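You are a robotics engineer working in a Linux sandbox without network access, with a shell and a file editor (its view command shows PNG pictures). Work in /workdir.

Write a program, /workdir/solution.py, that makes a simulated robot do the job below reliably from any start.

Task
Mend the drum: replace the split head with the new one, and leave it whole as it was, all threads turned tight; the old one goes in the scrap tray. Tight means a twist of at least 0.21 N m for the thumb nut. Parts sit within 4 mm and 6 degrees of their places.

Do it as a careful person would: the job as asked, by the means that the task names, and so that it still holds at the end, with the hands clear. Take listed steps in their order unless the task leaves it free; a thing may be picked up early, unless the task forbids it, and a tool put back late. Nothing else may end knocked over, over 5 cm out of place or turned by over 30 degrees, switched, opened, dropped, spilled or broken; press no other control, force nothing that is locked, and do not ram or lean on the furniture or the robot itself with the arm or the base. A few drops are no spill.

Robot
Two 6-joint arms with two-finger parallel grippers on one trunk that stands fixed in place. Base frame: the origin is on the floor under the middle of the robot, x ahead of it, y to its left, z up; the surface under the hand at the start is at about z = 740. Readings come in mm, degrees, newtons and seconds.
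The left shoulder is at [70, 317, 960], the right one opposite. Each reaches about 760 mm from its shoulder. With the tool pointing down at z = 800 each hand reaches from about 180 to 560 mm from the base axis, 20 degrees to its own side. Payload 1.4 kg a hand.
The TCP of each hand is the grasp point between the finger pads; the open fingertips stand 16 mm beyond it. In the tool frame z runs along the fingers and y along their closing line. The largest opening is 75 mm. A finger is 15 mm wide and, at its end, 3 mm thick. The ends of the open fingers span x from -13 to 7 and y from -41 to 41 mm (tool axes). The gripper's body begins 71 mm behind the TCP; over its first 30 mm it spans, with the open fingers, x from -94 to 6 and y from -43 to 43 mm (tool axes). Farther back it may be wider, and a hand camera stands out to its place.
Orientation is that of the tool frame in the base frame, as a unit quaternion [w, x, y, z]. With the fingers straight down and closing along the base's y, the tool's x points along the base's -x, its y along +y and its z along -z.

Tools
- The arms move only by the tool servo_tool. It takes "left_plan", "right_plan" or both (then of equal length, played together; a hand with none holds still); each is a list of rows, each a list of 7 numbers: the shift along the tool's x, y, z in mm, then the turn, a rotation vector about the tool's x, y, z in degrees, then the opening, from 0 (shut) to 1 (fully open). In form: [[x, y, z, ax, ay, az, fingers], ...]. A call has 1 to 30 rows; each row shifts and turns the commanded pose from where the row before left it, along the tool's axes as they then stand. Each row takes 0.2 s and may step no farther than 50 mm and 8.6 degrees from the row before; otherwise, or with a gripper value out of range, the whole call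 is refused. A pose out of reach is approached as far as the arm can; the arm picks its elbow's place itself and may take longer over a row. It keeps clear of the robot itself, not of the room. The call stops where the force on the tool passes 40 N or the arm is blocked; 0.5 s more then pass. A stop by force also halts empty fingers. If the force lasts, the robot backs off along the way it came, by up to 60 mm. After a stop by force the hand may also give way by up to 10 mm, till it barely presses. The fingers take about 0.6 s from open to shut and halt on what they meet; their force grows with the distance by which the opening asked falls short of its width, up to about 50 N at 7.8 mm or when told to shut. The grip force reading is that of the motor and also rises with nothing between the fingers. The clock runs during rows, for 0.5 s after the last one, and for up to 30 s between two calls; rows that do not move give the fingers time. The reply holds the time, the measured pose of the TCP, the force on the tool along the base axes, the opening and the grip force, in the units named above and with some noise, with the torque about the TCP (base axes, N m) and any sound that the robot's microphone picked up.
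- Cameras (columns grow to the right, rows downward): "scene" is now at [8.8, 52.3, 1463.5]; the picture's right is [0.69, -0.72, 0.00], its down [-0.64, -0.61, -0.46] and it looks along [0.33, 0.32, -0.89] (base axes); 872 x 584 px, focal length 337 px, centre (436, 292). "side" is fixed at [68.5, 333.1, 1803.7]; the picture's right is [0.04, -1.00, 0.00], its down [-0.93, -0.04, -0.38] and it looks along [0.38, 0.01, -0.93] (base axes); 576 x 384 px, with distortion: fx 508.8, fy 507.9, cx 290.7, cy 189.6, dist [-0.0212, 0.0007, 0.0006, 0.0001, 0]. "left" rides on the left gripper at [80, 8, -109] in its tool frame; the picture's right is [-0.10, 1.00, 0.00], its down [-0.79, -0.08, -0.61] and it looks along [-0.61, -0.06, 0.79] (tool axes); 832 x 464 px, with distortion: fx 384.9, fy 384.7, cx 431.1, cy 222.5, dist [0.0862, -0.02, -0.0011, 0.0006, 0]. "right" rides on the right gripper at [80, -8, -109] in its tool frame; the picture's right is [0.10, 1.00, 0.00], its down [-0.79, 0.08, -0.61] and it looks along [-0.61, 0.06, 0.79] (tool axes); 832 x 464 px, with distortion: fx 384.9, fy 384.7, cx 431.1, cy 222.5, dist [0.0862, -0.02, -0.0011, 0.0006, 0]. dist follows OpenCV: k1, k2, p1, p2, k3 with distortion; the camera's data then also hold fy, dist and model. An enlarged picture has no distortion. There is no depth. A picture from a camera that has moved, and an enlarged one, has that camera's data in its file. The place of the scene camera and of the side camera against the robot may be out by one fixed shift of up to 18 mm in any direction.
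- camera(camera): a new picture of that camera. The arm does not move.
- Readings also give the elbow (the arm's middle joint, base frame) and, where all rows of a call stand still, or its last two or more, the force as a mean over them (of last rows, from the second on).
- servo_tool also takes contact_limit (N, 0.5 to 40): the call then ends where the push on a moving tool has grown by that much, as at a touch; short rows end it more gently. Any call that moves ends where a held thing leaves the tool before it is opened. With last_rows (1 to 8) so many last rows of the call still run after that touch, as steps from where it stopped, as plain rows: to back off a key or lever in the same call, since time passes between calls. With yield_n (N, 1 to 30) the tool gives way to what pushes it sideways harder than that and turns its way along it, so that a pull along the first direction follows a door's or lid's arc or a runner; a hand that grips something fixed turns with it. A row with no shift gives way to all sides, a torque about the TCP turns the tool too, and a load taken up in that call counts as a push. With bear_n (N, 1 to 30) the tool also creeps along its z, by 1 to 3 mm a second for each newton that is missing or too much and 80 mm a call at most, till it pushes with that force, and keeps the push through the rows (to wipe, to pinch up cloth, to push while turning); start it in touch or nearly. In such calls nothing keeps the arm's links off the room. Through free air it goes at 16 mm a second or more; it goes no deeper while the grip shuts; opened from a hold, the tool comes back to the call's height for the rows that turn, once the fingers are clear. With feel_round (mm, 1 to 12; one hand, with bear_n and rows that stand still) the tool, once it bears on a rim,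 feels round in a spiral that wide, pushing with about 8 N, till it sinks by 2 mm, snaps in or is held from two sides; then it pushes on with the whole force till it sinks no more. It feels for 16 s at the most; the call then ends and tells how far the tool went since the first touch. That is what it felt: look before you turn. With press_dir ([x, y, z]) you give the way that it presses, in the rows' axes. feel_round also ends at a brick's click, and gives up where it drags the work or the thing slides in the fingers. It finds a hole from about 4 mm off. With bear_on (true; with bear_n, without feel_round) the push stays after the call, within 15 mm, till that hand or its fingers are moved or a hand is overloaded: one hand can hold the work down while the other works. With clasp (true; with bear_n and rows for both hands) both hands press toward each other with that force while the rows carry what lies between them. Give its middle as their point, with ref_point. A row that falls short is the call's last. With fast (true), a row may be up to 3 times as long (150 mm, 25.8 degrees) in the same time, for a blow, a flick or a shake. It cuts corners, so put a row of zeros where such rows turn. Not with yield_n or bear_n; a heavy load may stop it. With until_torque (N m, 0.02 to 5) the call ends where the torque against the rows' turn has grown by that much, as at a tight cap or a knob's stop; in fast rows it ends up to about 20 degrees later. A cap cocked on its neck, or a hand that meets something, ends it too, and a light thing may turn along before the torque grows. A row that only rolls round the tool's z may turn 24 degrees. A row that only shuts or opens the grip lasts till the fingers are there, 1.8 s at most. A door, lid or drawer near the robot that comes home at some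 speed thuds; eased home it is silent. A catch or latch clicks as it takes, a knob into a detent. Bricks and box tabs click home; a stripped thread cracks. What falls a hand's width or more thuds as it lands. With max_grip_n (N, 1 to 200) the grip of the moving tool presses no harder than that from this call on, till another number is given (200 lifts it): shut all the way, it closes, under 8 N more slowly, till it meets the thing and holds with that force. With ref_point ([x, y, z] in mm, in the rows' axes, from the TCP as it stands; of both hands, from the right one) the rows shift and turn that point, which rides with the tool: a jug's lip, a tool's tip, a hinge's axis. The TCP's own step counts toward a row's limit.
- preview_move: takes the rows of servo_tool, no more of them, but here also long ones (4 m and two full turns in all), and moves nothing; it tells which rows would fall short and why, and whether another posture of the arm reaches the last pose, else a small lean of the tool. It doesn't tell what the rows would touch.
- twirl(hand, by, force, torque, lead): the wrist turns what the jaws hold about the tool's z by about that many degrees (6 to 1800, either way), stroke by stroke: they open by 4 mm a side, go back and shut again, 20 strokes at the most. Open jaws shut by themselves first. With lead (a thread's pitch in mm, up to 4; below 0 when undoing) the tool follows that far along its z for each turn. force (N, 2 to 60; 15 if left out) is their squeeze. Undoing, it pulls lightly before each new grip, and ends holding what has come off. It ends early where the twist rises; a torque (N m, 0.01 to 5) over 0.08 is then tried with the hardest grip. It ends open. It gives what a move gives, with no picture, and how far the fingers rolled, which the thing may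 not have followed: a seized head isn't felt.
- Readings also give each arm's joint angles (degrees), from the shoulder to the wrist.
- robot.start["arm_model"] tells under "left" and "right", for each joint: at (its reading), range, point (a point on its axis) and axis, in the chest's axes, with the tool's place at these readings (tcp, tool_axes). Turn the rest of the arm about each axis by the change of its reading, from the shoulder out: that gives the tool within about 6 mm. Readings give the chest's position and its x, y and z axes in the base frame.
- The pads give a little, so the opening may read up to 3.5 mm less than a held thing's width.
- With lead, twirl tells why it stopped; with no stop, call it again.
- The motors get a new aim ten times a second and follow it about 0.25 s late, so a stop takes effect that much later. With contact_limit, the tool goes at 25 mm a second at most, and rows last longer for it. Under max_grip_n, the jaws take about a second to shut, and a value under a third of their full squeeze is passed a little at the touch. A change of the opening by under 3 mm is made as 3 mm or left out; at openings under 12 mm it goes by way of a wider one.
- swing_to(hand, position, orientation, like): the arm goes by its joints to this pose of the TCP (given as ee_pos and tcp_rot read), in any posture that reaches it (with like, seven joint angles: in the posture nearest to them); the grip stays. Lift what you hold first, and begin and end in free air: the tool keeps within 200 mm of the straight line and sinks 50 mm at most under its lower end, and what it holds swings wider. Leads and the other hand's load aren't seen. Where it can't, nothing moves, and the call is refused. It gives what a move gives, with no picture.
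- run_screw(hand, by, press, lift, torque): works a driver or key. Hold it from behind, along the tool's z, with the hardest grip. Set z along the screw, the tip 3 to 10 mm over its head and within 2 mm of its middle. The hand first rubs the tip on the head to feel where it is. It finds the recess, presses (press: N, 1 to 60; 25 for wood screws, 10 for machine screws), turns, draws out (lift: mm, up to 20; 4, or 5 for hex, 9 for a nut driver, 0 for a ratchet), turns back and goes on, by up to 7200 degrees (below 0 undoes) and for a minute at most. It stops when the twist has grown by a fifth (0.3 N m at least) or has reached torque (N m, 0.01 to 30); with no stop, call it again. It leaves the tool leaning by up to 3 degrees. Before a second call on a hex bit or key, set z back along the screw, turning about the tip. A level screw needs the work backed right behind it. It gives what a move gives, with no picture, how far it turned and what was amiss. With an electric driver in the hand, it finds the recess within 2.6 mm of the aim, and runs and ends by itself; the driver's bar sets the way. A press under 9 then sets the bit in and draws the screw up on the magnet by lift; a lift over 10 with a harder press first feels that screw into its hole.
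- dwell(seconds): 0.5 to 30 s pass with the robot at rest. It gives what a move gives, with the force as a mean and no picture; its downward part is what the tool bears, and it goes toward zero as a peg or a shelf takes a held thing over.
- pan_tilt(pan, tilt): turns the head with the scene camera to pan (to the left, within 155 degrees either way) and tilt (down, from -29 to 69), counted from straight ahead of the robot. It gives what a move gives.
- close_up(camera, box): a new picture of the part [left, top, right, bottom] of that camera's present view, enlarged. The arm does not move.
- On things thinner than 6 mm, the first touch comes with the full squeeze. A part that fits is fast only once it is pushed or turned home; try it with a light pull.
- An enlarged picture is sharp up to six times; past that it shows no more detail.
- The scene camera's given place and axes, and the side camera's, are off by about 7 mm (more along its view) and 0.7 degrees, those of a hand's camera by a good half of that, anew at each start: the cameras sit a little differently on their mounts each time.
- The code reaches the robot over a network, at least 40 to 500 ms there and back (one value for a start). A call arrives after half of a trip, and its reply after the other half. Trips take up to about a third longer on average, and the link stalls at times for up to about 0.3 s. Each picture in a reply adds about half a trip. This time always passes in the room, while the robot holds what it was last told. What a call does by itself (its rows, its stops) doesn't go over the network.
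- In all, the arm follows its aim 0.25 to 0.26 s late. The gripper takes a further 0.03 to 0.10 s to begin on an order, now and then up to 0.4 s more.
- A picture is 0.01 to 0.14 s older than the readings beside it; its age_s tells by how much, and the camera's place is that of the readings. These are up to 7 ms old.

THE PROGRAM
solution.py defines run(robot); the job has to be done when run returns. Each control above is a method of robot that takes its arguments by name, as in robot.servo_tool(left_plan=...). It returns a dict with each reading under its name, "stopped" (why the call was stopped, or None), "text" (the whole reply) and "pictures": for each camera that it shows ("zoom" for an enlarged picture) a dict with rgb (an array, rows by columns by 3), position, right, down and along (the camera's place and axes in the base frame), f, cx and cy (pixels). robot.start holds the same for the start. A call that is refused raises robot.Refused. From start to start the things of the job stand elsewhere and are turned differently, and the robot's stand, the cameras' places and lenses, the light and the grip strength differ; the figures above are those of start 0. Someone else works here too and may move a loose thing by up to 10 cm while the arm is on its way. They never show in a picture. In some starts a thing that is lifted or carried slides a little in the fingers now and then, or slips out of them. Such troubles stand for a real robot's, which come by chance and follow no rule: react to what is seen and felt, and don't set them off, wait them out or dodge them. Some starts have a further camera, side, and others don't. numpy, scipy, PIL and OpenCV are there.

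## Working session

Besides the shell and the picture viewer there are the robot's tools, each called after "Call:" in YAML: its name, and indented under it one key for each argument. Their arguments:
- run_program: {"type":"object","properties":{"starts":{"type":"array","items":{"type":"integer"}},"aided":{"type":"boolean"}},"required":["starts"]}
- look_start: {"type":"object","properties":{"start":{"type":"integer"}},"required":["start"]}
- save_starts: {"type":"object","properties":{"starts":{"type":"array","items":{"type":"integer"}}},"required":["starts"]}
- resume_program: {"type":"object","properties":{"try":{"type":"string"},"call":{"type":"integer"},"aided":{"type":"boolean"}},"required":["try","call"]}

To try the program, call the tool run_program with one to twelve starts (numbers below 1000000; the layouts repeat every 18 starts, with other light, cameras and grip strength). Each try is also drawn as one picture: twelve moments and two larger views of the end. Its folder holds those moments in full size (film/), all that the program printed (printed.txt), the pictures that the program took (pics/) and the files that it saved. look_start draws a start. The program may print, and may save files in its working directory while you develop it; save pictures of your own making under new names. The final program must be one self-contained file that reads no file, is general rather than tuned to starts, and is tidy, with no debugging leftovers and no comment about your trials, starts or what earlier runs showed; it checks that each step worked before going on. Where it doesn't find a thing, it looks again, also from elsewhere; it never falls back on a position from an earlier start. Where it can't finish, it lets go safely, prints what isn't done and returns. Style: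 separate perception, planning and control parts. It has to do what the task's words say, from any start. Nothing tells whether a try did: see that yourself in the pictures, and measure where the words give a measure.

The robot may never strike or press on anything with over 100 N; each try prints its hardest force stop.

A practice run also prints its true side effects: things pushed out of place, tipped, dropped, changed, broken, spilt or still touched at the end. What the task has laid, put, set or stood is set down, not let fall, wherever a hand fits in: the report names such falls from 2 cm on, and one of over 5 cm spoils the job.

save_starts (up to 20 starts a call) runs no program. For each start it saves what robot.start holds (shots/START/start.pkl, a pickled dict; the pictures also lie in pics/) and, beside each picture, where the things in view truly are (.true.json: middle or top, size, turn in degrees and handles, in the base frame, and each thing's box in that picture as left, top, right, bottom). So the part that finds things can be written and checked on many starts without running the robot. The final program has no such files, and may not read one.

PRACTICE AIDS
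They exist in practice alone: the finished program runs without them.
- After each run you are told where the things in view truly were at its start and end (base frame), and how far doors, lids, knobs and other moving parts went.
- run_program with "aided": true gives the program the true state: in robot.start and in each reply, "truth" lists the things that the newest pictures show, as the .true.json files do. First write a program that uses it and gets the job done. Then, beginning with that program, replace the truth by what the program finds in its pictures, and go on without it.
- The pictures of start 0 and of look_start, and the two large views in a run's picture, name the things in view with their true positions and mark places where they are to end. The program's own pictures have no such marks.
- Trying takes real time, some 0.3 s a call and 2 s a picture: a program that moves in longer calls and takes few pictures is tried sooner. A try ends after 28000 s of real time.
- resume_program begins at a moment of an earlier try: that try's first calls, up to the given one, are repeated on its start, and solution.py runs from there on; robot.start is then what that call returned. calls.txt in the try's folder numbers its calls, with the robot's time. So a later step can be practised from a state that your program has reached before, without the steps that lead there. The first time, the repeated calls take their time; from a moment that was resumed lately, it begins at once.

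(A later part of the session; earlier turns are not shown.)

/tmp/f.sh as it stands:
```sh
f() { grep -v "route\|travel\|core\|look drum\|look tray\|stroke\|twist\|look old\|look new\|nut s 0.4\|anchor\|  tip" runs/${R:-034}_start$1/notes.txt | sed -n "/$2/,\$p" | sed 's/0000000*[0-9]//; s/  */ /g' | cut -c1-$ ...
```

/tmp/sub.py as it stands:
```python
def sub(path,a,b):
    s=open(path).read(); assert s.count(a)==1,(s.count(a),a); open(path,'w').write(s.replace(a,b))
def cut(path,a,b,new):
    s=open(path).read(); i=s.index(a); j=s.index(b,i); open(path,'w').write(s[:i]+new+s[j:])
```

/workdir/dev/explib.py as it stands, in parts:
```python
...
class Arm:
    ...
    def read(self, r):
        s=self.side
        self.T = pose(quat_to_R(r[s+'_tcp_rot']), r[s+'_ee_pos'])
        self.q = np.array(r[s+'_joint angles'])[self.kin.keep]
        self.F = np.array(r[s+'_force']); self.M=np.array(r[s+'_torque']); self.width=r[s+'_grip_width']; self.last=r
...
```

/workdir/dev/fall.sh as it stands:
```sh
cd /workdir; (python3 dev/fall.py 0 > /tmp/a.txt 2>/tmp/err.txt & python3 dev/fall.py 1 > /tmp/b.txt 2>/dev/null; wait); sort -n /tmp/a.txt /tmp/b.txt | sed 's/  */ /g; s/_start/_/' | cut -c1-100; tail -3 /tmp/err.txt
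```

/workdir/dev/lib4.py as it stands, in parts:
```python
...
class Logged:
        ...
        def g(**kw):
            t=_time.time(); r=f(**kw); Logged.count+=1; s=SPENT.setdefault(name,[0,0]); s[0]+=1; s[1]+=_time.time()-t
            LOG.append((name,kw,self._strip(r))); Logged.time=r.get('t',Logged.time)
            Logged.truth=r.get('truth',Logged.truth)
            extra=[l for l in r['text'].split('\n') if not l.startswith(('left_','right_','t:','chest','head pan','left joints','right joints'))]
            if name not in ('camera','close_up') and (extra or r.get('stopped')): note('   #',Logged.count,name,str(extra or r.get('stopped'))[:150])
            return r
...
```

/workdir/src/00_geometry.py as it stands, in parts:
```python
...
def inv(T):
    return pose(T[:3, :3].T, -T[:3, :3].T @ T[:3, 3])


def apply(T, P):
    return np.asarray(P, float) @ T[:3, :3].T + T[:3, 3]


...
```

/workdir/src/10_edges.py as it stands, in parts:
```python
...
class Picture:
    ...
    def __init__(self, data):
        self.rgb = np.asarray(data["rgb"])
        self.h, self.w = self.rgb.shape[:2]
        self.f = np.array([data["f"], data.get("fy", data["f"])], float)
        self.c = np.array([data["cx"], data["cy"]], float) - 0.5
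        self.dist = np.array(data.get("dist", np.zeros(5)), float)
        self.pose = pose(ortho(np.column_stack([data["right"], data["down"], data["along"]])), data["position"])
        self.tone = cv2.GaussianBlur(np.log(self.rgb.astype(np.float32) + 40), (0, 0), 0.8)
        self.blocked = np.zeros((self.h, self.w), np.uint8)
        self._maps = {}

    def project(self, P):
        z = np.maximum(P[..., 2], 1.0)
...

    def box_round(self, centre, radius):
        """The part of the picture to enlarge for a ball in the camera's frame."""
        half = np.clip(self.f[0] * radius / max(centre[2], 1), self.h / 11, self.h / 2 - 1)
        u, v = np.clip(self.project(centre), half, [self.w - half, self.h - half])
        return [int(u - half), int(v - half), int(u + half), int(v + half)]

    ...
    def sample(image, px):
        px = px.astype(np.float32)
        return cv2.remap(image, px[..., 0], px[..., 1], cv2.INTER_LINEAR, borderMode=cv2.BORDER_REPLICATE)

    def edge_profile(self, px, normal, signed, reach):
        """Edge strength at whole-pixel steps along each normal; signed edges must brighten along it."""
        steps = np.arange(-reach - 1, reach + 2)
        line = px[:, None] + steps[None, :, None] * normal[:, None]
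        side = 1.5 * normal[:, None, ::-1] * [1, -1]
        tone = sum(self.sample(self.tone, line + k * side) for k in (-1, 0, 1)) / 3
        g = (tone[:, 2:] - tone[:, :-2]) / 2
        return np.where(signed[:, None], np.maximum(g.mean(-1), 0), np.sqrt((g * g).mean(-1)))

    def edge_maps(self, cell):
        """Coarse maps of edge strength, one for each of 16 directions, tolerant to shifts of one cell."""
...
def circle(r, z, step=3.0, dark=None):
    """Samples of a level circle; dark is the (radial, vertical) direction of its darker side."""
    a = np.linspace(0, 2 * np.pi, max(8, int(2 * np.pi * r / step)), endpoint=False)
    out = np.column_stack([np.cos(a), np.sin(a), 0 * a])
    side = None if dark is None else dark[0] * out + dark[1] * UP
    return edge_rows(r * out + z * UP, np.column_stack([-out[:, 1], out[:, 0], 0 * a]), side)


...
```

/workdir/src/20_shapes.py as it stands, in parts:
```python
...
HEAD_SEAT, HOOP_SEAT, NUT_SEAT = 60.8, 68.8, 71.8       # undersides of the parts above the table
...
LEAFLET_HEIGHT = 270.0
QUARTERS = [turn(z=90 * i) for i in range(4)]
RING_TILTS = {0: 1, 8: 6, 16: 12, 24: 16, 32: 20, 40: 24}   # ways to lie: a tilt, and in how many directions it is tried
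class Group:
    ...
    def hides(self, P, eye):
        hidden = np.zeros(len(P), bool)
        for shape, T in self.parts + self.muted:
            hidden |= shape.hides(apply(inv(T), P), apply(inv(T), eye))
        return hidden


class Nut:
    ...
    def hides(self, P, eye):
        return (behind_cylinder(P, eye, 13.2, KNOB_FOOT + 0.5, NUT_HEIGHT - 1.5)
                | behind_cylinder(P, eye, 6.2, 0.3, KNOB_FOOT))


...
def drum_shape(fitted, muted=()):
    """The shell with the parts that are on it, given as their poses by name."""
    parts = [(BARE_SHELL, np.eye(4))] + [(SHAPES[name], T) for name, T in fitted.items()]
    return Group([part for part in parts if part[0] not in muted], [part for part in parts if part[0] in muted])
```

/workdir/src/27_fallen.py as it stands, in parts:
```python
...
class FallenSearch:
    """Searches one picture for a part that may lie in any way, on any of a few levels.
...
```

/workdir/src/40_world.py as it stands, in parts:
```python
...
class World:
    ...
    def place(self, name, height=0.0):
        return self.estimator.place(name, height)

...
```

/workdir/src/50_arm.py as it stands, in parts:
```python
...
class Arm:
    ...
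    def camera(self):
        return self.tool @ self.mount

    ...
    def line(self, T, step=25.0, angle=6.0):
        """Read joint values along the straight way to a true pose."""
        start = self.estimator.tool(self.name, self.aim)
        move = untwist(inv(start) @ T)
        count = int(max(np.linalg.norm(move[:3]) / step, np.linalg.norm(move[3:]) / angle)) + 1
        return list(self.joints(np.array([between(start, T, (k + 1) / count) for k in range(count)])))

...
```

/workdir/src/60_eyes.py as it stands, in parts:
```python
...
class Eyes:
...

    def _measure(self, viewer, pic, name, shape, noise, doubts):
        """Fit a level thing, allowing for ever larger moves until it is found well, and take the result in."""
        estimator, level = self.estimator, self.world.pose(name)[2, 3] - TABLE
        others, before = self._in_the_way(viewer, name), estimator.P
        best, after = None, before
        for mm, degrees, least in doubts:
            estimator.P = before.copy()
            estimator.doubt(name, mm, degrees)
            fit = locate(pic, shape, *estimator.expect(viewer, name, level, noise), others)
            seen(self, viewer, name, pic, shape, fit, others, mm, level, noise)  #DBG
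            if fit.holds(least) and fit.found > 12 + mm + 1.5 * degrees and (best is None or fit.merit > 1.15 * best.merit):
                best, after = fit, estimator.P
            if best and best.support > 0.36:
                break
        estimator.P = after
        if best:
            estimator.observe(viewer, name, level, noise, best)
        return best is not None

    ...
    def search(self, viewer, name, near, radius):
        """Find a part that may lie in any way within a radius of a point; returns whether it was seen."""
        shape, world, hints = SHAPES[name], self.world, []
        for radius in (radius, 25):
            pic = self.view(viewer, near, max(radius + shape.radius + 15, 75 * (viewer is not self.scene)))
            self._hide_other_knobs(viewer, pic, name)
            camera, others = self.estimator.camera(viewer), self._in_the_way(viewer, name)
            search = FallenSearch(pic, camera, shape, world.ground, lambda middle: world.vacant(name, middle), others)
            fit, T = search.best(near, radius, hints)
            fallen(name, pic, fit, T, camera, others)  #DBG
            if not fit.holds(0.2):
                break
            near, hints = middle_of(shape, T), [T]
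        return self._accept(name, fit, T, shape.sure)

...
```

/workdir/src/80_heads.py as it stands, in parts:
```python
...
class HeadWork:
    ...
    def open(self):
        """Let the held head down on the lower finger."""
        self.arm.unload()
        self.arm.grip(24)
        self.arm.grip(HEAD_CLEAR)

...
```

```bash
cd /workdir && python3 - <<'EOF'
exec(open('/tmp/sub.py').read())
sub('src/10_edges.py','''        self._maps = {}

    def project''','''        self.known, self._maps = None, {}

    def project''')
sub('src/10_edges.py','''    def box_round(''','''    def mute(self, points, radius):
        """Take out the edges within a radius of some camera-frame points, since they belong to a known thing."""
        self.known = np.zeros((self.h, self.w), np.uint8)
        for (u, v), depth in zip(np.rint(self.project(points)), points[:, 2]):
            cv2.circle(self.known, (int(u), int(v)), int(self.f[0] * radius / depth + 1), 1, -1)
        self.blocked |= self.known

    def box_round(''')
sub('src/10_edges.py','''        g = (tone[:, 2:] - tone[:, :-2]) / 2
''','''        g = (tone[:, 2:] - tone[:, :-2]) / 2
        if self.known is not None:
            g[self.sample(self.known, line[:, 1:-1]) > 0] = 0
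''')
sub('src/60_eyes.py','''            search = FallenSearch(''','''            if name == "hoop":
                self._mute_drum(viewer, pic)
            search = FallenSearch(''')
sub('src/60_eyes.py','''    def _measure(self, viewer''','''    def _mute_drum(self, viewer, pic):
        """Take the round edges of the drum and its head out of a picture, since they look like the hoop's."""
        drum = inv(self.estimator.camera(viewer)) @ self.world.place("drum")
        points = np.vstack([circle(radius, z, 1.0)[:, :3] for radius, z in DRUM_CIRCLES])
        pic.mute(apply(drum, points[~drum_shape(self.world.fitted).hides(points, inv(drum)[:3, 3])]), 1.3)

    def _measure(self, viewer''')
sub('src/20_shapes.py','QUARTERS = [','DRUM_CIRCLES = ((84, 0), (84, 5), (84.5, HEAD_SEAT), (84.5, HEAD_SEAT + 8), (79, HEAD_SEAT + 8), (78.9, HEAD_SEAT + 16))\nQUARTERS = [')
EOF
bash dev/fall.sh > /tmp/r1.txt; grep "NO\|\*\*\*" /tmp/r1.txt; awk '{printf "%s ",$7}' /tmp/r1.txt
```

```text
1 034_105 438 hoop ok sup 0.47 n 439 err [ 9 1 -21] tilt 22/12 11s ***
9 035_131 406 hoop ok sup 0.55 n 454 err [-7 2 6] tilt 5/0 10s ***
13 036_132 593 hoop NO sup 0.29 n 316 err [-43 -5 80] tilt 30/31 9s ***
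20 036_135 468 hoop NO sup 0.49 n 533 err [ 9 -2 -16] tilt 21/34 11s ***
21 036_135 618 hoop NO sup 0.41 n 498 err [ 11 -4 -18] tilt 25/34 10s ***
24 036_137 487 hoop ok sup 0.51 n 457 err [-7 0 3] tilt 9/3 10s ***
28 036_139 505 hoop ok sup 0.47 n 499 err [ 6 3 -18] tilt 19/22 11s ***
41 036_143 604 new ok sup 0.61 n 353 err [-6 1 5] tilt 17/17 5s ***
0.72 0.47 0.66 0.61 0.63 0.62 0.62 0.56 0.68 0.55 0.64 0.47 0.50 0.29 0.58 0.63 0.48 0.59 0.60 0.65 0.49 0.41 0.62 0.54 0.51 0.61 0.47 0.61 0.47 0.49 0.61 0.48 0.55 0.49 0.60 0.54 0.61 0.59 0.65 0.67 0.58 0.61 
```

```bash
cd /workdir && ls && wc -l src/* && ls dev && cat build.sh final.sh && ls /tmp/f.sh /tmp/sub.py
```

```text
build.sh
dev
final.sh
old
pics
runs
shots
solution.py
src
start0
view
   189 src/00_geometry.py
   312 src/10_edges.py
   240 src/20_shapes.py
   182 src/25_scene.py
    60 src/27_fallen.py
   120 src/30_estimate.py
   316 src/40_world.py
   410 src/45_plans.py
   274 src/50_arm.py
   195 src/60_eyes.py
   189 src/65_crew.py
   357 src/70_nuts.py
   104 src/75_hoop.py
   145 src/80_heads.py
   194 src/90_job.py
  3287 total
calls.py
ck.py
cmd.py
creep.py
devlib.py
e1.py
e10.py
e11.py
e12.py
e2.py
e3.py
e4.py
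e5.py
e6.py
e7.py
e8.py
e9.py
explib.py
explib2.py
fall.py
fall.sh
h1.py
helix.py
kin.py
lib3.py
lib4.py
lint.py
maps.pkl
mc_any.py
mc_nut.py
mock.py
mockall.sh
model0.py
mont.py
off.py
p1.py
p2.py
p3.py
p4.py
p5.py
p6.py
pic.py
pics.py
r1.py
s1.py
s2.py
s3.py
s4.py
sweeps.py
t1.py
t2.py
t3.py
t4.py
t5.py
t6.py
t7.py
t8.py
t9.py
t_swing.py
tight.py
tools.py
track.py
vis.py
x_drop.py
x_jam.py
x_proof.py
x_provoke.py
x_release.py
x_resume.py
x_tip.py
x_topple.py
x_torque.py
x_torque2.py
#!/bin/bash
# usage: build.sh [dev files...]
cd /workdir; cat src/*.py "$@" > solution.py; python3 -c "import ast;ast.parse(open('solution.py').read())"
#!/bin/bash
# the self-contained program, without the development lines
cd /workdir; cat src/*.py | grep -v '#DBG$' > "${1:-solution.py}"
python3 dev/lint.py "${1:-solution.py}"
/tmp/f.sh
/tmp/sub.py
```

```bash
cd /workdir && cat src/00_geometry.py src/10_edges.py
```

```text
"""Replaces the split head of a small drum.

The scene camera finds the parts; the hands' cameras measure them again before every grip and, in doing so,
calibrate the arms. The thumb nuts and the hoop come off and are set down on the table, the split head goes in
the scrap tray, and the drum is put together with the new head and tightened crosswise.
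"""

import collections
import contextlib
import copy
import itertools

import cv2
import numpy as np
from scipy.spatial.transform import Rotation

# ======================================================================================
# Geometry (mm and degrees; poses are 4 x 4 matrices)
# ======================================================================================

UP = np.array([0.0, 0.0, 1.0])


def unit(v):
    v = np.asarray(v, float)
    return v / np.linalg.norm(v)


def rotvec(v):
    return cv2.Rodrigues(np.radians(np.asarray(v, float)))[0]


def logrot(R):
    return Rotation.from_matrix(R).as_rotvec(degrees=True)


def ortho(R):
    u, _, vt = np.linalg.svd(R)
    return u @ vt


def pose(R, p):
    T = np.eye(4)
    T[:3, :3], T[:3, 3] = R, p
    return T


def shift(x=0.0, y=0.0, z=0.0):
    return pose(np.eye(3), (x, y, z))


def turn(x=0.0, y=0.0, z=0.0):
    return pose(rotvec((x, y, z)), 0)


def upright(x, y, z, yaw=0.0):
    return pose(rotvec((0, 0, yaw)), (x, y, z))


def inv(T):
    return pose(T[:3, :3].T, -T[:3, :3].T @ T[:3, 3])


def apply(T, P):
    return np.asarray(P, float) @ T[:3, :3].T + T[:3, 3]


def twist(x):
    return pose(rotvec(x[3:6]), x[:3])


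def untwist(T):
    return np.r_[T[:3, 3], logrot(T[:3, :3])]


def between(A, B, share):
    return A @ twist(share * untwist(inv(A) @ B))


def gentle_shares(count):
    """Shares of a way for so many rows, of which the first and the last are half as long."""
    speed = np.minimum(np.minimum(np.arange(count), np.arange(count)[::-1]) + 1, 2.0)
    return np.cumsum(speed) / speed.sum()


def heading(v):
    return np.degrees(np.arctan2(v[1], v[0]))


def direction(yaw):
    return np.array([np.cos(np.radians(yaw)), np.sin(np.radians(yaw)), 0.0])


def wrap(angle, period=360.0):
    return (angle + period / 2) % period - period / 2


def tilt_of(T):
    return np.degrees(np.arccos(np.clip(T[2, 2], -1, 1)))


def levelled(T, z):
    return upright(T[0, 3], T[1, 3], z, heading(T[:, 0]))


def flat_distance(a, b):
    return float(np.hypot(a[0] - b[0], a[1] - b[1]))


def tool_turn(azimuth, lean=0.0, roll=0.0):
    """Fingers down with the camera on the side away from azimuth; lean tips the fingers toward azimuth."""
    return turn(z=azimuth) @ turn(y=-lean) @ turn(y=180) @ turn(z=roll)


def axis_rot(axis, angle):
    """Rotation matrices about a coordinate axis for an array of angles in radians."""
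    angle = np.asarray(angle, float)
    R = np.zeros(angle.shape + (3, 3))
    i, j = (axis + 1) % 3, (axis + 2) % 3
    R[..., axis, axis] = 1
    R[..., i, i] = R[..., j, j] = np.cos(angle)
    R[..., j, i] = np.sin(angle)
    R[..., i, j] = -np.sin(angle)
    return R


class Kinematics:
    """Closed-form kinematics of one arm: a turntable, three parallel joints and a two-joint wrist.
    Joint values count from the posture with the upper arm upright and the hand pointing straight ahead."""

    ZERO = np.array([0, 0, 90, 0, 90, 0.0])

    def __init__(self, start, side):
        model = start["arm_model"][side]
        moving = [i for i, (lo, hi) in enumerate(model["range"]) if hi > lo]
        chest = np.array(start["chest position"])
        T, points, axes = np.eye(4), [], []
        for i, zero in zip(moving, self.ZERO):
            point, axis = np.array(model["point"][i]) + chest, unit(model["axis"][i])
            points.append(apply(T, point))
            axes.append(T[:3, :3] @ axis)
            R = rotvec(axis * (zero - model["at"][i]))
            T = T @ pose(R, point - R @ point)
        tcp = apply(T, np.array(model["tcp"]) + chest)
        sign = np.sign([axes[i][k] for i, k in enumerate((2, 1, 1, 1, 2, 0))])
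        ends = (np.array(model["range"])[moving] - self.ZERO[:, None]) * sign[:, None]
        self.lo, self.hi = ends.min(1), ends.max(1)
        plane = np.array([1.0, 0, 1])
        wrist = np.array([points[4][0], points[0][1], points[3][2]])
        self.base = np.array([points[0][0], points[0][1], points[1][2]])
        self.links = [(b - a) * plane for a, b in zip([self.base, *points[1:4]], [*points[1:4], wrist])]
        self.tool = pose(rotvec((0, 90, 0)), (tcp - wrist) * plane)

    def frames(self, q):
        """Shoulder, elbow, first wrist joint and wrist centre, and the tool's pose, for rows of joint values."""
        a = np.radians(q)
        table = axis_rot(2, a[..., 0])
        points, p = [], self.base
        for i, link in enumerate(self.links):
            R = table @ axis_rot(1, a[..., 1:i + 1].sum(-1))
            p = p + R @ link
            points.append(p)
        T = np.zeros(a.shape[:-1] + (4, 4))
        T[..., :3, :3], T[..., :3, 3], T[..., 3, 3] = R @ axis_rot(2, a[..., 4]) @ axis_rot(0, a[..., 5]), p, 1
        return points, T @ self.tool

    def forward(self, q):
        return self.frames(q)[1]

    def inverse(self, T):
        """Elbow-up joint values for tool poses; the arm is stretched toward those that are out of reach."""
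        W = T @ inv(self.tool)
        p = W[..., :3, 3] - self.base
        q0 = np.arctan2(p[..., 1], p[..., 0])
        R = axis_rot(2, -q0) @ W[..., :3, :3]
        pitch = np.arctan2(-R[..., 2, 0], R[..., 0, 0])
        q4 = np.arcsin(np.clip(R[..., 1, 0], -1, 1))
        q5 = np.arctan2(-R[..., 1, 2], R[..., 1, 1])
        shoulder, upper, fore, hand = (complex(link[0], -link[2]) for link in self.links)
        goal = np.hypot(p[..., 0], p[..., 1]) - 1j * p[..., 2] - shoulder - hand * np.exp(1j * pitch)
        cos = (np.abs(goal) ** 2 - abs(upper) ** 2 - abs(fore) ** 2) / (2 * abs(upper) * abs(fore))
        bend = np.arccos(np.clip(cos, -1, 1))
        q2 = bend - np.angle(fore / upper)
        q1 = np.angle(goal / upper) - np.angle(abs(upper) + abs(fore) * np.exp(1j * bend))
        return wrap(np.degrees(np.stack([q0, q1, q2, pitch - q1 - q2, q4, q5], -1)))

    def margin(self, q):
        """Degrees to the nearest joint limit or to the stretched elbow; negative if out of reach."""
        return np.minimum(np.minimum(q - self.lo, self.hi - q).min(-1), q[..., 2] + 62)


# ======================================================================================
# Perception: fitting the edges of known shapes to a picture
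# ======================================================================================

class Picture:
    """One camera picture with its lens, prepared for edge searches."""

    def __init__(self, data):
        self.rgb = np.asarray(data["rgb"])
        self.h, self.w = self.rgb.shape[:2]
        self.f = np.array([data["f"], data.get("fy", data["f"])], float)
        self.c = np.array([data["cx"], data["cy"]], float) - 0.5
        self.dist = np.array(data.get("dist", np.zeros(5)), float)
        self.pose = pose(ortho(np.column_stack([data["right"], data["down"], data["along"]])), data["position"])
        self.tone = cv2.GaussianBlur(np.log(self.rgb.astype(np.float32) + 40), (0, 0), 0.8)
        self.blocked = np.zeros((self.h, self.w), np.uint8)
        self.known, self._maps = None, {}

    def project(self, P):
        z = np.maximum(P[..., 2], 1.0)
        x, y = np.clip(P[..., 0] / z, -9, 9), np.clip(P[..., 1] / z, -9, 9)
        k1, k2, p1, p2 = self.dist[:4]
        r2 = np.minimum(x * x + y * y, 2.0)
        k = 1 + k1 * r2 + k2 * r2 * r2
        u = x * k + 2 * p1 * x * y + p2 * (r2 + 2 * x * x)
        v = y * k + 2 * p2 * x * y + p1 * (r2 + 2 * y * y)
        return np.stack([u, v], -1) * self.f + self.c

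    def rays(self, px):
        K = np.array([[self.f[0], 0, self.c[0]], [0, self.f[1], self.c[1]], [0, 0, 1]])
        xy = cv2.undistortPoints(np.asarray(px, float).reshape(-1, 1, 2), K, self.dist)[:, 0]
        return np.column_stack([xy, np.ones(len(xy))])

    def block(self, points, grow=4):
        """Exclude the convex hull of camera-frame points from all searches."""
        hull = cv2.convexHull(np.rint(self.project(points)).astype(np.int32))
        cv2.fillConvexPoly(self.blocked, hull, 1)
        cv2.polylines(self.blocked, [hull], True, 1, 2 * int(grow * self.f[0] / 385) + 1)

    def block_balls(self, centres, radii):
        for centre, radius in zip(centres, radii):
            if centre[2] > 2 * radius:
                u, v = np.rint(self.project(centre))
                cv2.circle(self.blocked, (int(u), int(v)), int(self.f[0] * radius / centre[2]), 1, -1)

    def mute(self, points, radius):
        """Take out the edges within a radius of some camera-frame points, since they belong to a known thing."""
        self.known = np.zeros((self.h, self.w), np.uint8)
        for (u, v), depth in zip(np.rint(self.project(points)), points[:, 2]):
            cv2.circle(self.known, (int(u), int(v)), int(self.f[0] * radius / depth + 1), 1, -1)
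        self.blocked |= self.known

    def box_round(self, centre, radius):
        """The part of the picture to enlarge for a ball in the camera's frame."""
        half = np.clip(self.f[0] * radius / max(centre[2], 1), self.h / 11, self.h / 2 - 1)
        u, v = np.clip(self.project(centre), half, [self.w - half, self.h - half])
        return [int(u - half), int(v - half), int(u + half), int(v + half)]

    def free(self, px, margin=3):
        ok = (px > margin).all(1) & (px[:, 0] < self.w - 1 - margin) & (px[:, 1] < self.h - 1 - margin)
        i = np.rint(px[ok]).astype(int)
        ok[ok] = self.blocked[i[:, 1], i[:, 0]] == 0
        return ok

    @staticmethod
    def sample(image, px):
        px = px.astype(np.float32)
        return cv2.remap(image, px[..., 0], px[..., 1], cv2.INTER_LINEAR, borderMode=cv2.BORDER_REPLICATE)

    def edge_profile(self, px, normal, signed, reach):
        """Edge strength at whole-pixel steps along each normal; signed edges must brighten along it."""
        steps = np.arange(-reach - 1, reach + 2)
        line = px[:, None] + steps[None, :, None] * normal[:, None]
        side = 1.5 * normal[:, None, ::-1] * [1, -1]
        tone = sum(self.sample(self.tone, line + k * side) for k in (-1, 0, 1)) / 3
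        g = (tone[:, 2:] - tone[:, :-2]) / 2
        if self.known is not None:
            g[self.sample(self.known, line[:, 1:-1]) > 0] = 0
        return np.where(signed[:, None], np.maximum(g.mean(-1), 0), np.sqrt((g * g).mean(-1)))

    def edge_maps(self, cell):
        """Coarse maps of edge strength, one for each of 16 directions, tolerant to shifts of one cell."""
        if cell not in self._maps:
            grey = cv2.GaussianBlur(self.tone.mean(-1), (0, 0), 0.7)
            gx, gy = cv2.Sobel(grey, cv2.CV_32F, 1, 0) / 8, cv2.Sobel(grey, cv2.CV_32F, 0, 1) / 8
            size = np.hypot(gx, gy) + 1e-6
            strength = size / (size + 0.04) * (self.blocked == 0) * (size > 0.012)
            angle = np.arctan2(gy, gx) * np.float32(8 / np.pi)
            maps = []
            for k in range(16):
                m = strength * np.maximum(1.3 - np.abs(wrap(angle - k, 16)), 0).clip(0, 1)
                m = cv2.dilate(m.astype(np.float32), np.ones((cell | 1, cell | 1), np.uint8))
                maps.append(cv2.GaussianBlur(m, (0, 0), cell / 2)[::cell, ::cell])
            self._maps[cell] = np.array(maps)
        return self._maps[cell]


def edge_rows(P, tangent, dark=None):
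    """Edge samples as rows: point, tangent, direction of the darker side (zero if unknown)."""
    out = np.zeros((len(P), 9))
    out[:, :3], out[:, 3:6] = P, tangent
    if dark is not None:
        out[:, 6:9] = dark
    return out


def moved_rows(T, rows):
    R = T[:3, :3].T
    return np.hstack([apply(T, rows[:, :3]), rows[:, 3:6] @ R, rows[:, 6:9] @ R])


def circle(r, z, step=3.0, dark=None):
    """Samples of a level circle; dark is the (radial, vertical) direction of its darker side."""
    a = np.linspace(0, 2 * np.pi, max(8, int(2 * np.pi * r / step)), endpoint=False)
    out = np.column_stack([np.cos(a), np.sin(a), 0 * a])
    side = None if dark is None else dark[0] * out + dark[1] * UP
    return edge_rows(r * out + z * UP, np.column_stack([-out[:, 1], out[:, 0], 0 * a]), side)


def polyline(points, step=2.0, dark=None):
    points, rows = np.array(points, float), []
    for a, b in zip(points[:-1], points[1:]):
        n = max(1, int(np.linalg.norm(b - a) / step))
        rows.append(edge_rows(a + ((np.arange(n) + 0.5) / n)[:, None] * (b - a), unit(b - a), dark))
    return np.vstack(rows)


def outline(profile, eye, step=2.0, dark=0, ends=(True, True)):
    """Silhouette of a convex turned body, given as (radius, height) from the bottom up; dark=1: darker inside."""
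    profile = np.array(profile, float)
    d = np.diff(profile, axis=0)
    normals = np.vstack([[0, -1], np.column_stack([d[:, 1], -d[:, 0]]), [0, 1]])
    rows = [np.zeros((0, 9))]
    for i, (r, z) in enumerate(profile):
        if (i > 0 or ends[0]) and (i < len(profile) - 1 or ends[1]):
            c = circle(r, z, step)
            away = c[:, :2] @ eye[:2] / r - r
            facing = [n[0] * away + n[1] * (eye[2] - z) > 0 for n in normals[i:i + 2]]
            rows.append(c[facing[0] != facing[1]])
    for (r0, z0), (r1, z1), n in zip(profile[:-1], profile[1:], normals[1:-1]):
        cos = (r0 - n[1] * (eye[2] - z0) / n[0]) / max(np.hypot(*eye[:2]), 1e-6)
        if abs(cos) < 1:
            for way in (-1, 1):
                u = direction(heading(eye) + way * np.degrees(np.arccos(cos)))
                rows.append(polyline([r0 * u + z0 * UP, r1 * u + z1 * UP], step))
    rows = np.vstack(rows)
    rows[:, 6:9] = dark * (profile[:, 1].mean() * UP - rows[:, :3]) / 10
    return rows


def behind_cylinder(P, eye, r, z0, z1, hollow=False):
    d = eye - P
    a = np.maximum((d[:, :2] ** 2).sum(1), 1e-9)
    b = (P[:, :2] * d[:, :2]).sum(1) / a
    disc = b * b - ((P[:, :2] ** 2).sum(1) - r * r) / a
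    root = np.sqrt(np.maximum(disc, 0))
    t0, t1 = -b - root, -b + root
    dz = np.where(np.abs(d[:, 2]) < 1e-6, 1e-6, d[:, 2])
    s0, s1 = (z0 - P[:, 2]) / dz, (z1 - P[:, 2]) / dz
    s0, s1 = np.maximum(np.minimum(s0, s1), 0), np.minimum(np.maximum(s0, s1), 1)
    if hollow:
        return (disc > 0) & (((t0 > s0) & (t0 < s1)) | ((t1 > s0) & (t1 < s1)))
    return (disc > 0) & (np.maximum(t0, s0) < np.minimum(t1, s1))


def behind_box(P, eye, lo, hi):
    d = np.where(np.abs(eye - P) < 1e-6, 1e-6, eye - P)
    s0, s1 = (lo - P) / d, (hi - P) / d
    return np.maximum(np.minimum(s0, s1).max(1), 0) < np.minimum(np.maximum(s0, s1).min(1), 1)


def visible_edges(pic, shape, T, others=()):
    """Unhidden edge samples of a shape at T; others are (shape, pose) in the way, all in the camera's frame."""
    eye = inv(T)[:3, 3]
    rows = shape.edges(eye)
    P = apply(T, rows[:, :3])
    rows = rows[pic.free(pic.project(P)) & (P[:, 2] > 25)]
    rows = rows[~shape.hides(rows[:, :3], eye)]
    for other, at in others:
        rows = rows[~other.hides(apply(inv(at) @ T, rows[:, :3]), inv(at)[:3, 3])]
    P = apply(T, rows[:, :3])
    px = pic.project(P)
    tangent = pic.project(P + 0.1 * rows[:, 3:6] @ T[:3, :3].T) - px
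    normal = tangent[:, ::-1] * [1, -1] / np.maximum(np.linalg.norm(tangent, axis=1, keepdims=True), 1e-9)
    toward_dark = ((pic.project(P + 0.1 * rows[:, 6:9] @ T[:3, :3].T) - px) * normal).sum(1)
    normal[toward_dark > 0] *= -1
    return rows, px, normal, rows[:, 6:9].any(1)


def match_edges(pic, px, normal, signed, reach):
    """For each sample the offset of the likeliest edge along its normal, and a weight from 0 to 1."""
    g = pic.edge_profile(px, normal, signed, reach + 1)
    left, mid, right = g[:, :-2], g[:, 1:-1], g[:, 2:]
    steps = np.arange(-reach, reach + 1)
    strength = np.where((mid >= left) & (mid > right) & (mid > 0.012), mid / (mid + 0.04), 0)
    best = np.argmax(strength * np.exp(-(steps / (0.9 * reach)) ** 2), axis=1)
    i = np.arange(len(px))
    a, b, c = left[i, best], mid[i, best], right[i, best]
    return steps[best] + np.clip(0.5 * (a - c) / np.minimum(a - 2 * b + c, -1e-9), -0.5, 0.5), strength[i, best]


def edge_jacobian(pic, T, points, px, normal):
    P = apply(T, points)
    grad = np.column_stack([((pic.project(P + 0.05 * axis) - px) * normal).sum(1) / 0.05 for axis in T[:3, :3].T])
    return np.hstack([grad, np.cross(points, grad) * np.pi / 180])


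class Fit:
    """A fitted pose with its information matrix and how well its edge samples were matched."""

    def __init__(self, T, info=None, hits=(), surprise=0.0):
        self.T, self.surprise = T, surprise
        self.info = np.zeros((6, 6)) if info is None else info
        self.count, self.found = len(hits), float(np.sum(hits))
        self.support = self.found / max(self.count, 1)
        self.merit = self.found / (self.count + 15) * np.exp(-surprise / 400)
        self.evidence = (self.found - 0.2 * self.count) * np.exp(-surprise / 400)

    def holds(self, least):
        """Whether enough of the shape's edges were found, and near enough to where they were expected."""
        return self.support > least and self.found > 12 and self.surprise < 40


def refine(pic, shape, T, prior, prior_info, reaches, others=()):
    """Robust Gauss-Newton fit of a pose to the picture's edges, held by a prior."""
    for reach in reaches:
        rows, px, normal, signed = visible_edges(pic, shape, T, others)
        if len(rows) < 8:
            return Fit(T)
        offset, strength = match_edges(pic, px, normal, signed, reach)
        J = edge_jacobian(pic, T, rows[:, :3], px, normal)
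        x, off = np.zeros(6), untwist(inv(prior) @ T)
        scale = max(0.8, reach / 4)
        for widen in (2.0, 1.4, 1.0, 1.0):
            w = strength / (1 + ((offset - J @ x) / (scale * widen)) ** 2) ** 2 / (1.5 * scale) ** 2
            info = J.T @ (J * w[:, None])
            x = np.linalg.solve(info + prior_info, J.T @ (w * offset) - prior_info @ off)
        T = T @ twist(x)
    hits = strength * np.exp(-((offset - J @ x) / 1.5) ** 2)
    return Fit(T, info, hits, (off + x) @ prior_info @ (off + x))


def best_shifts(pic, shape, T, radius, cell, others):
    """(score, samples, pose) for the two shifts of the shape's picture, within radius pixels, that match best."""
    rows, px, normal, signed = visible_edges(pic, shape, T, others)
    if len(rows) < 8:
        return []
    n = int(radius / cell) + 1
    maps = np.pad(pic.edge_maps(cell), ((0, 0), (n + 1, n + 1), (n + 1, n + 1)))
    way = np.rint(np.arctan2(normal[:, 1], normal[:, 0]) * 8 / np.pi).astype(int) % 16
    score = np.zeros((2 * n + 1, 2 * n + 1), np.float32)
    for (u, v), k, one_way in zip(np.rint(px / cell).astype(int) + 1, way, signed):
        window = np.s_[v:v + 2 * n + 1, u:u + 2 * n + 1]
        score += maps[k][window] if one_way else 0.6 * np.maximum(maps[k][window], maps[k - 8][window])
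    peaks = np.argwhere(score >= cv2.dilate(score, np.ones((5, 5), np.uint8)))
    peaks = peaks[np.argsort(-score[peaks[:, 0], peaks[:, 1]])[:2]]
    middle, distance = px.mean(0), np.linalg.norm(apply(T, rows[:, :3].mean(0)))
    out = []
    for v, u in peaks:
        a, b = (unit(r) for r in pic.rays([middle, middle + cell * np.array([u - n, v - n])]))
        out.append((score[v, u], len(rows), shift(*(distance * (b - a))) @ T))
    return out


def locate(pic, shape, guess, cov, others=()):
    """The pose of a shape in the camera's frame, searched as widely as the guess's covariance asks for."""
    prior_info = np.linalg.inv(cov)
    rows, px, normal, _ = visible_edges(pic, shape, guess, others)
    if len(rows) < 8:
        return Fit(guess)
    J = edge_jacobian(pic, guess, rows[:, :3], px, normal)
    spread = np.sqrt(np.percentile(((J @ cov) * J).sum(1), 90))
    fits = [refine(pic, shape, guess, guess, prior_info, reaches, others) for reaches in ((10, 7, 5, 3, 3), (4, 3, 3))]
    if spread > 3:
        rng = np.random.default_rng(0)
        draws = rng.multivariate_normal(np.zeros(6), cov, int(np.clip(spread, 6, 30)))
        cell = int(np.clip(spread / 3, 2, 5))
        starts = []
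        for x in [np.zeros(6), *draws]:
            starts += best_shifts(pic, shape, guess @ twist(x), min(3 * spread, 150), cell, others)
        starts.sort(key=lambda start: -start[0] / (start[1] + 15))
        reaches = (12, 9, 6, 4, 3, 3) if cell > 3 else (6, 4, 3, 3)
        fits += [refine(pic, shape, T, guess, prior_info, reaches, others) for _, _, T in starts[:6]]
    best = max(fits, key=lambda fit: fit.evidence)
    if cov[5, 5] > 20:
        moved, most = guess @ shift(*(inv(guess) @ best.T)[:2, 3]), min(np.sqrt(cov[5, 5]) // 2, 8)
        fits += [refine(pic, shape, moved @ turn(z=5 * k), guess, prior_info, (10, 7, 5, 3), others)
                 for k in np.arange(-most, most + 1)]
        best = max(fits, key=lambda fit: fit.evidence)
    return refine(pic, shape, best.T, guess, prior_info, (4, 3, 3), others)


def locate_held(pic, shape, guess, sigma, others=()):
    """Like locate, for a thing that has mostly stayed as it was but may have slid or turned by much more,
    except in the ways with a sigma under 1, in which it is held."""
    best, sigma = None, np.array(sigma)
    for scale in (0.35, 1.0, 3.0):
        fit = locate(pic, shape, guess, np.diag(np.square(sigma * np.where(sigma < 1, min(scale, 1), scale))), others)
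        if best is None or fit.evidence > best.evidence + 0.25 * abs(best.evidence):
            best = fit
        if scale >= 1 and best.support > 0.4:
            break
    return best


def best_spin(pic, shape, fit, sigma, others=()):
    """The best of a fit and of those that start from it with a turn about the shape's axis, which only small parts show."""
    starts = [fit.T @ turn(z=spin) for spin in np.arange(-10, 11, 2.5)]
    fits = [refine(pic, shape, T, T, np.diag(1 / np.square(sigma)), (6, 4, 3, 3), others) for T in starts]
    return max([fit, *fits], key=lambda fit: fit.evidence)
```

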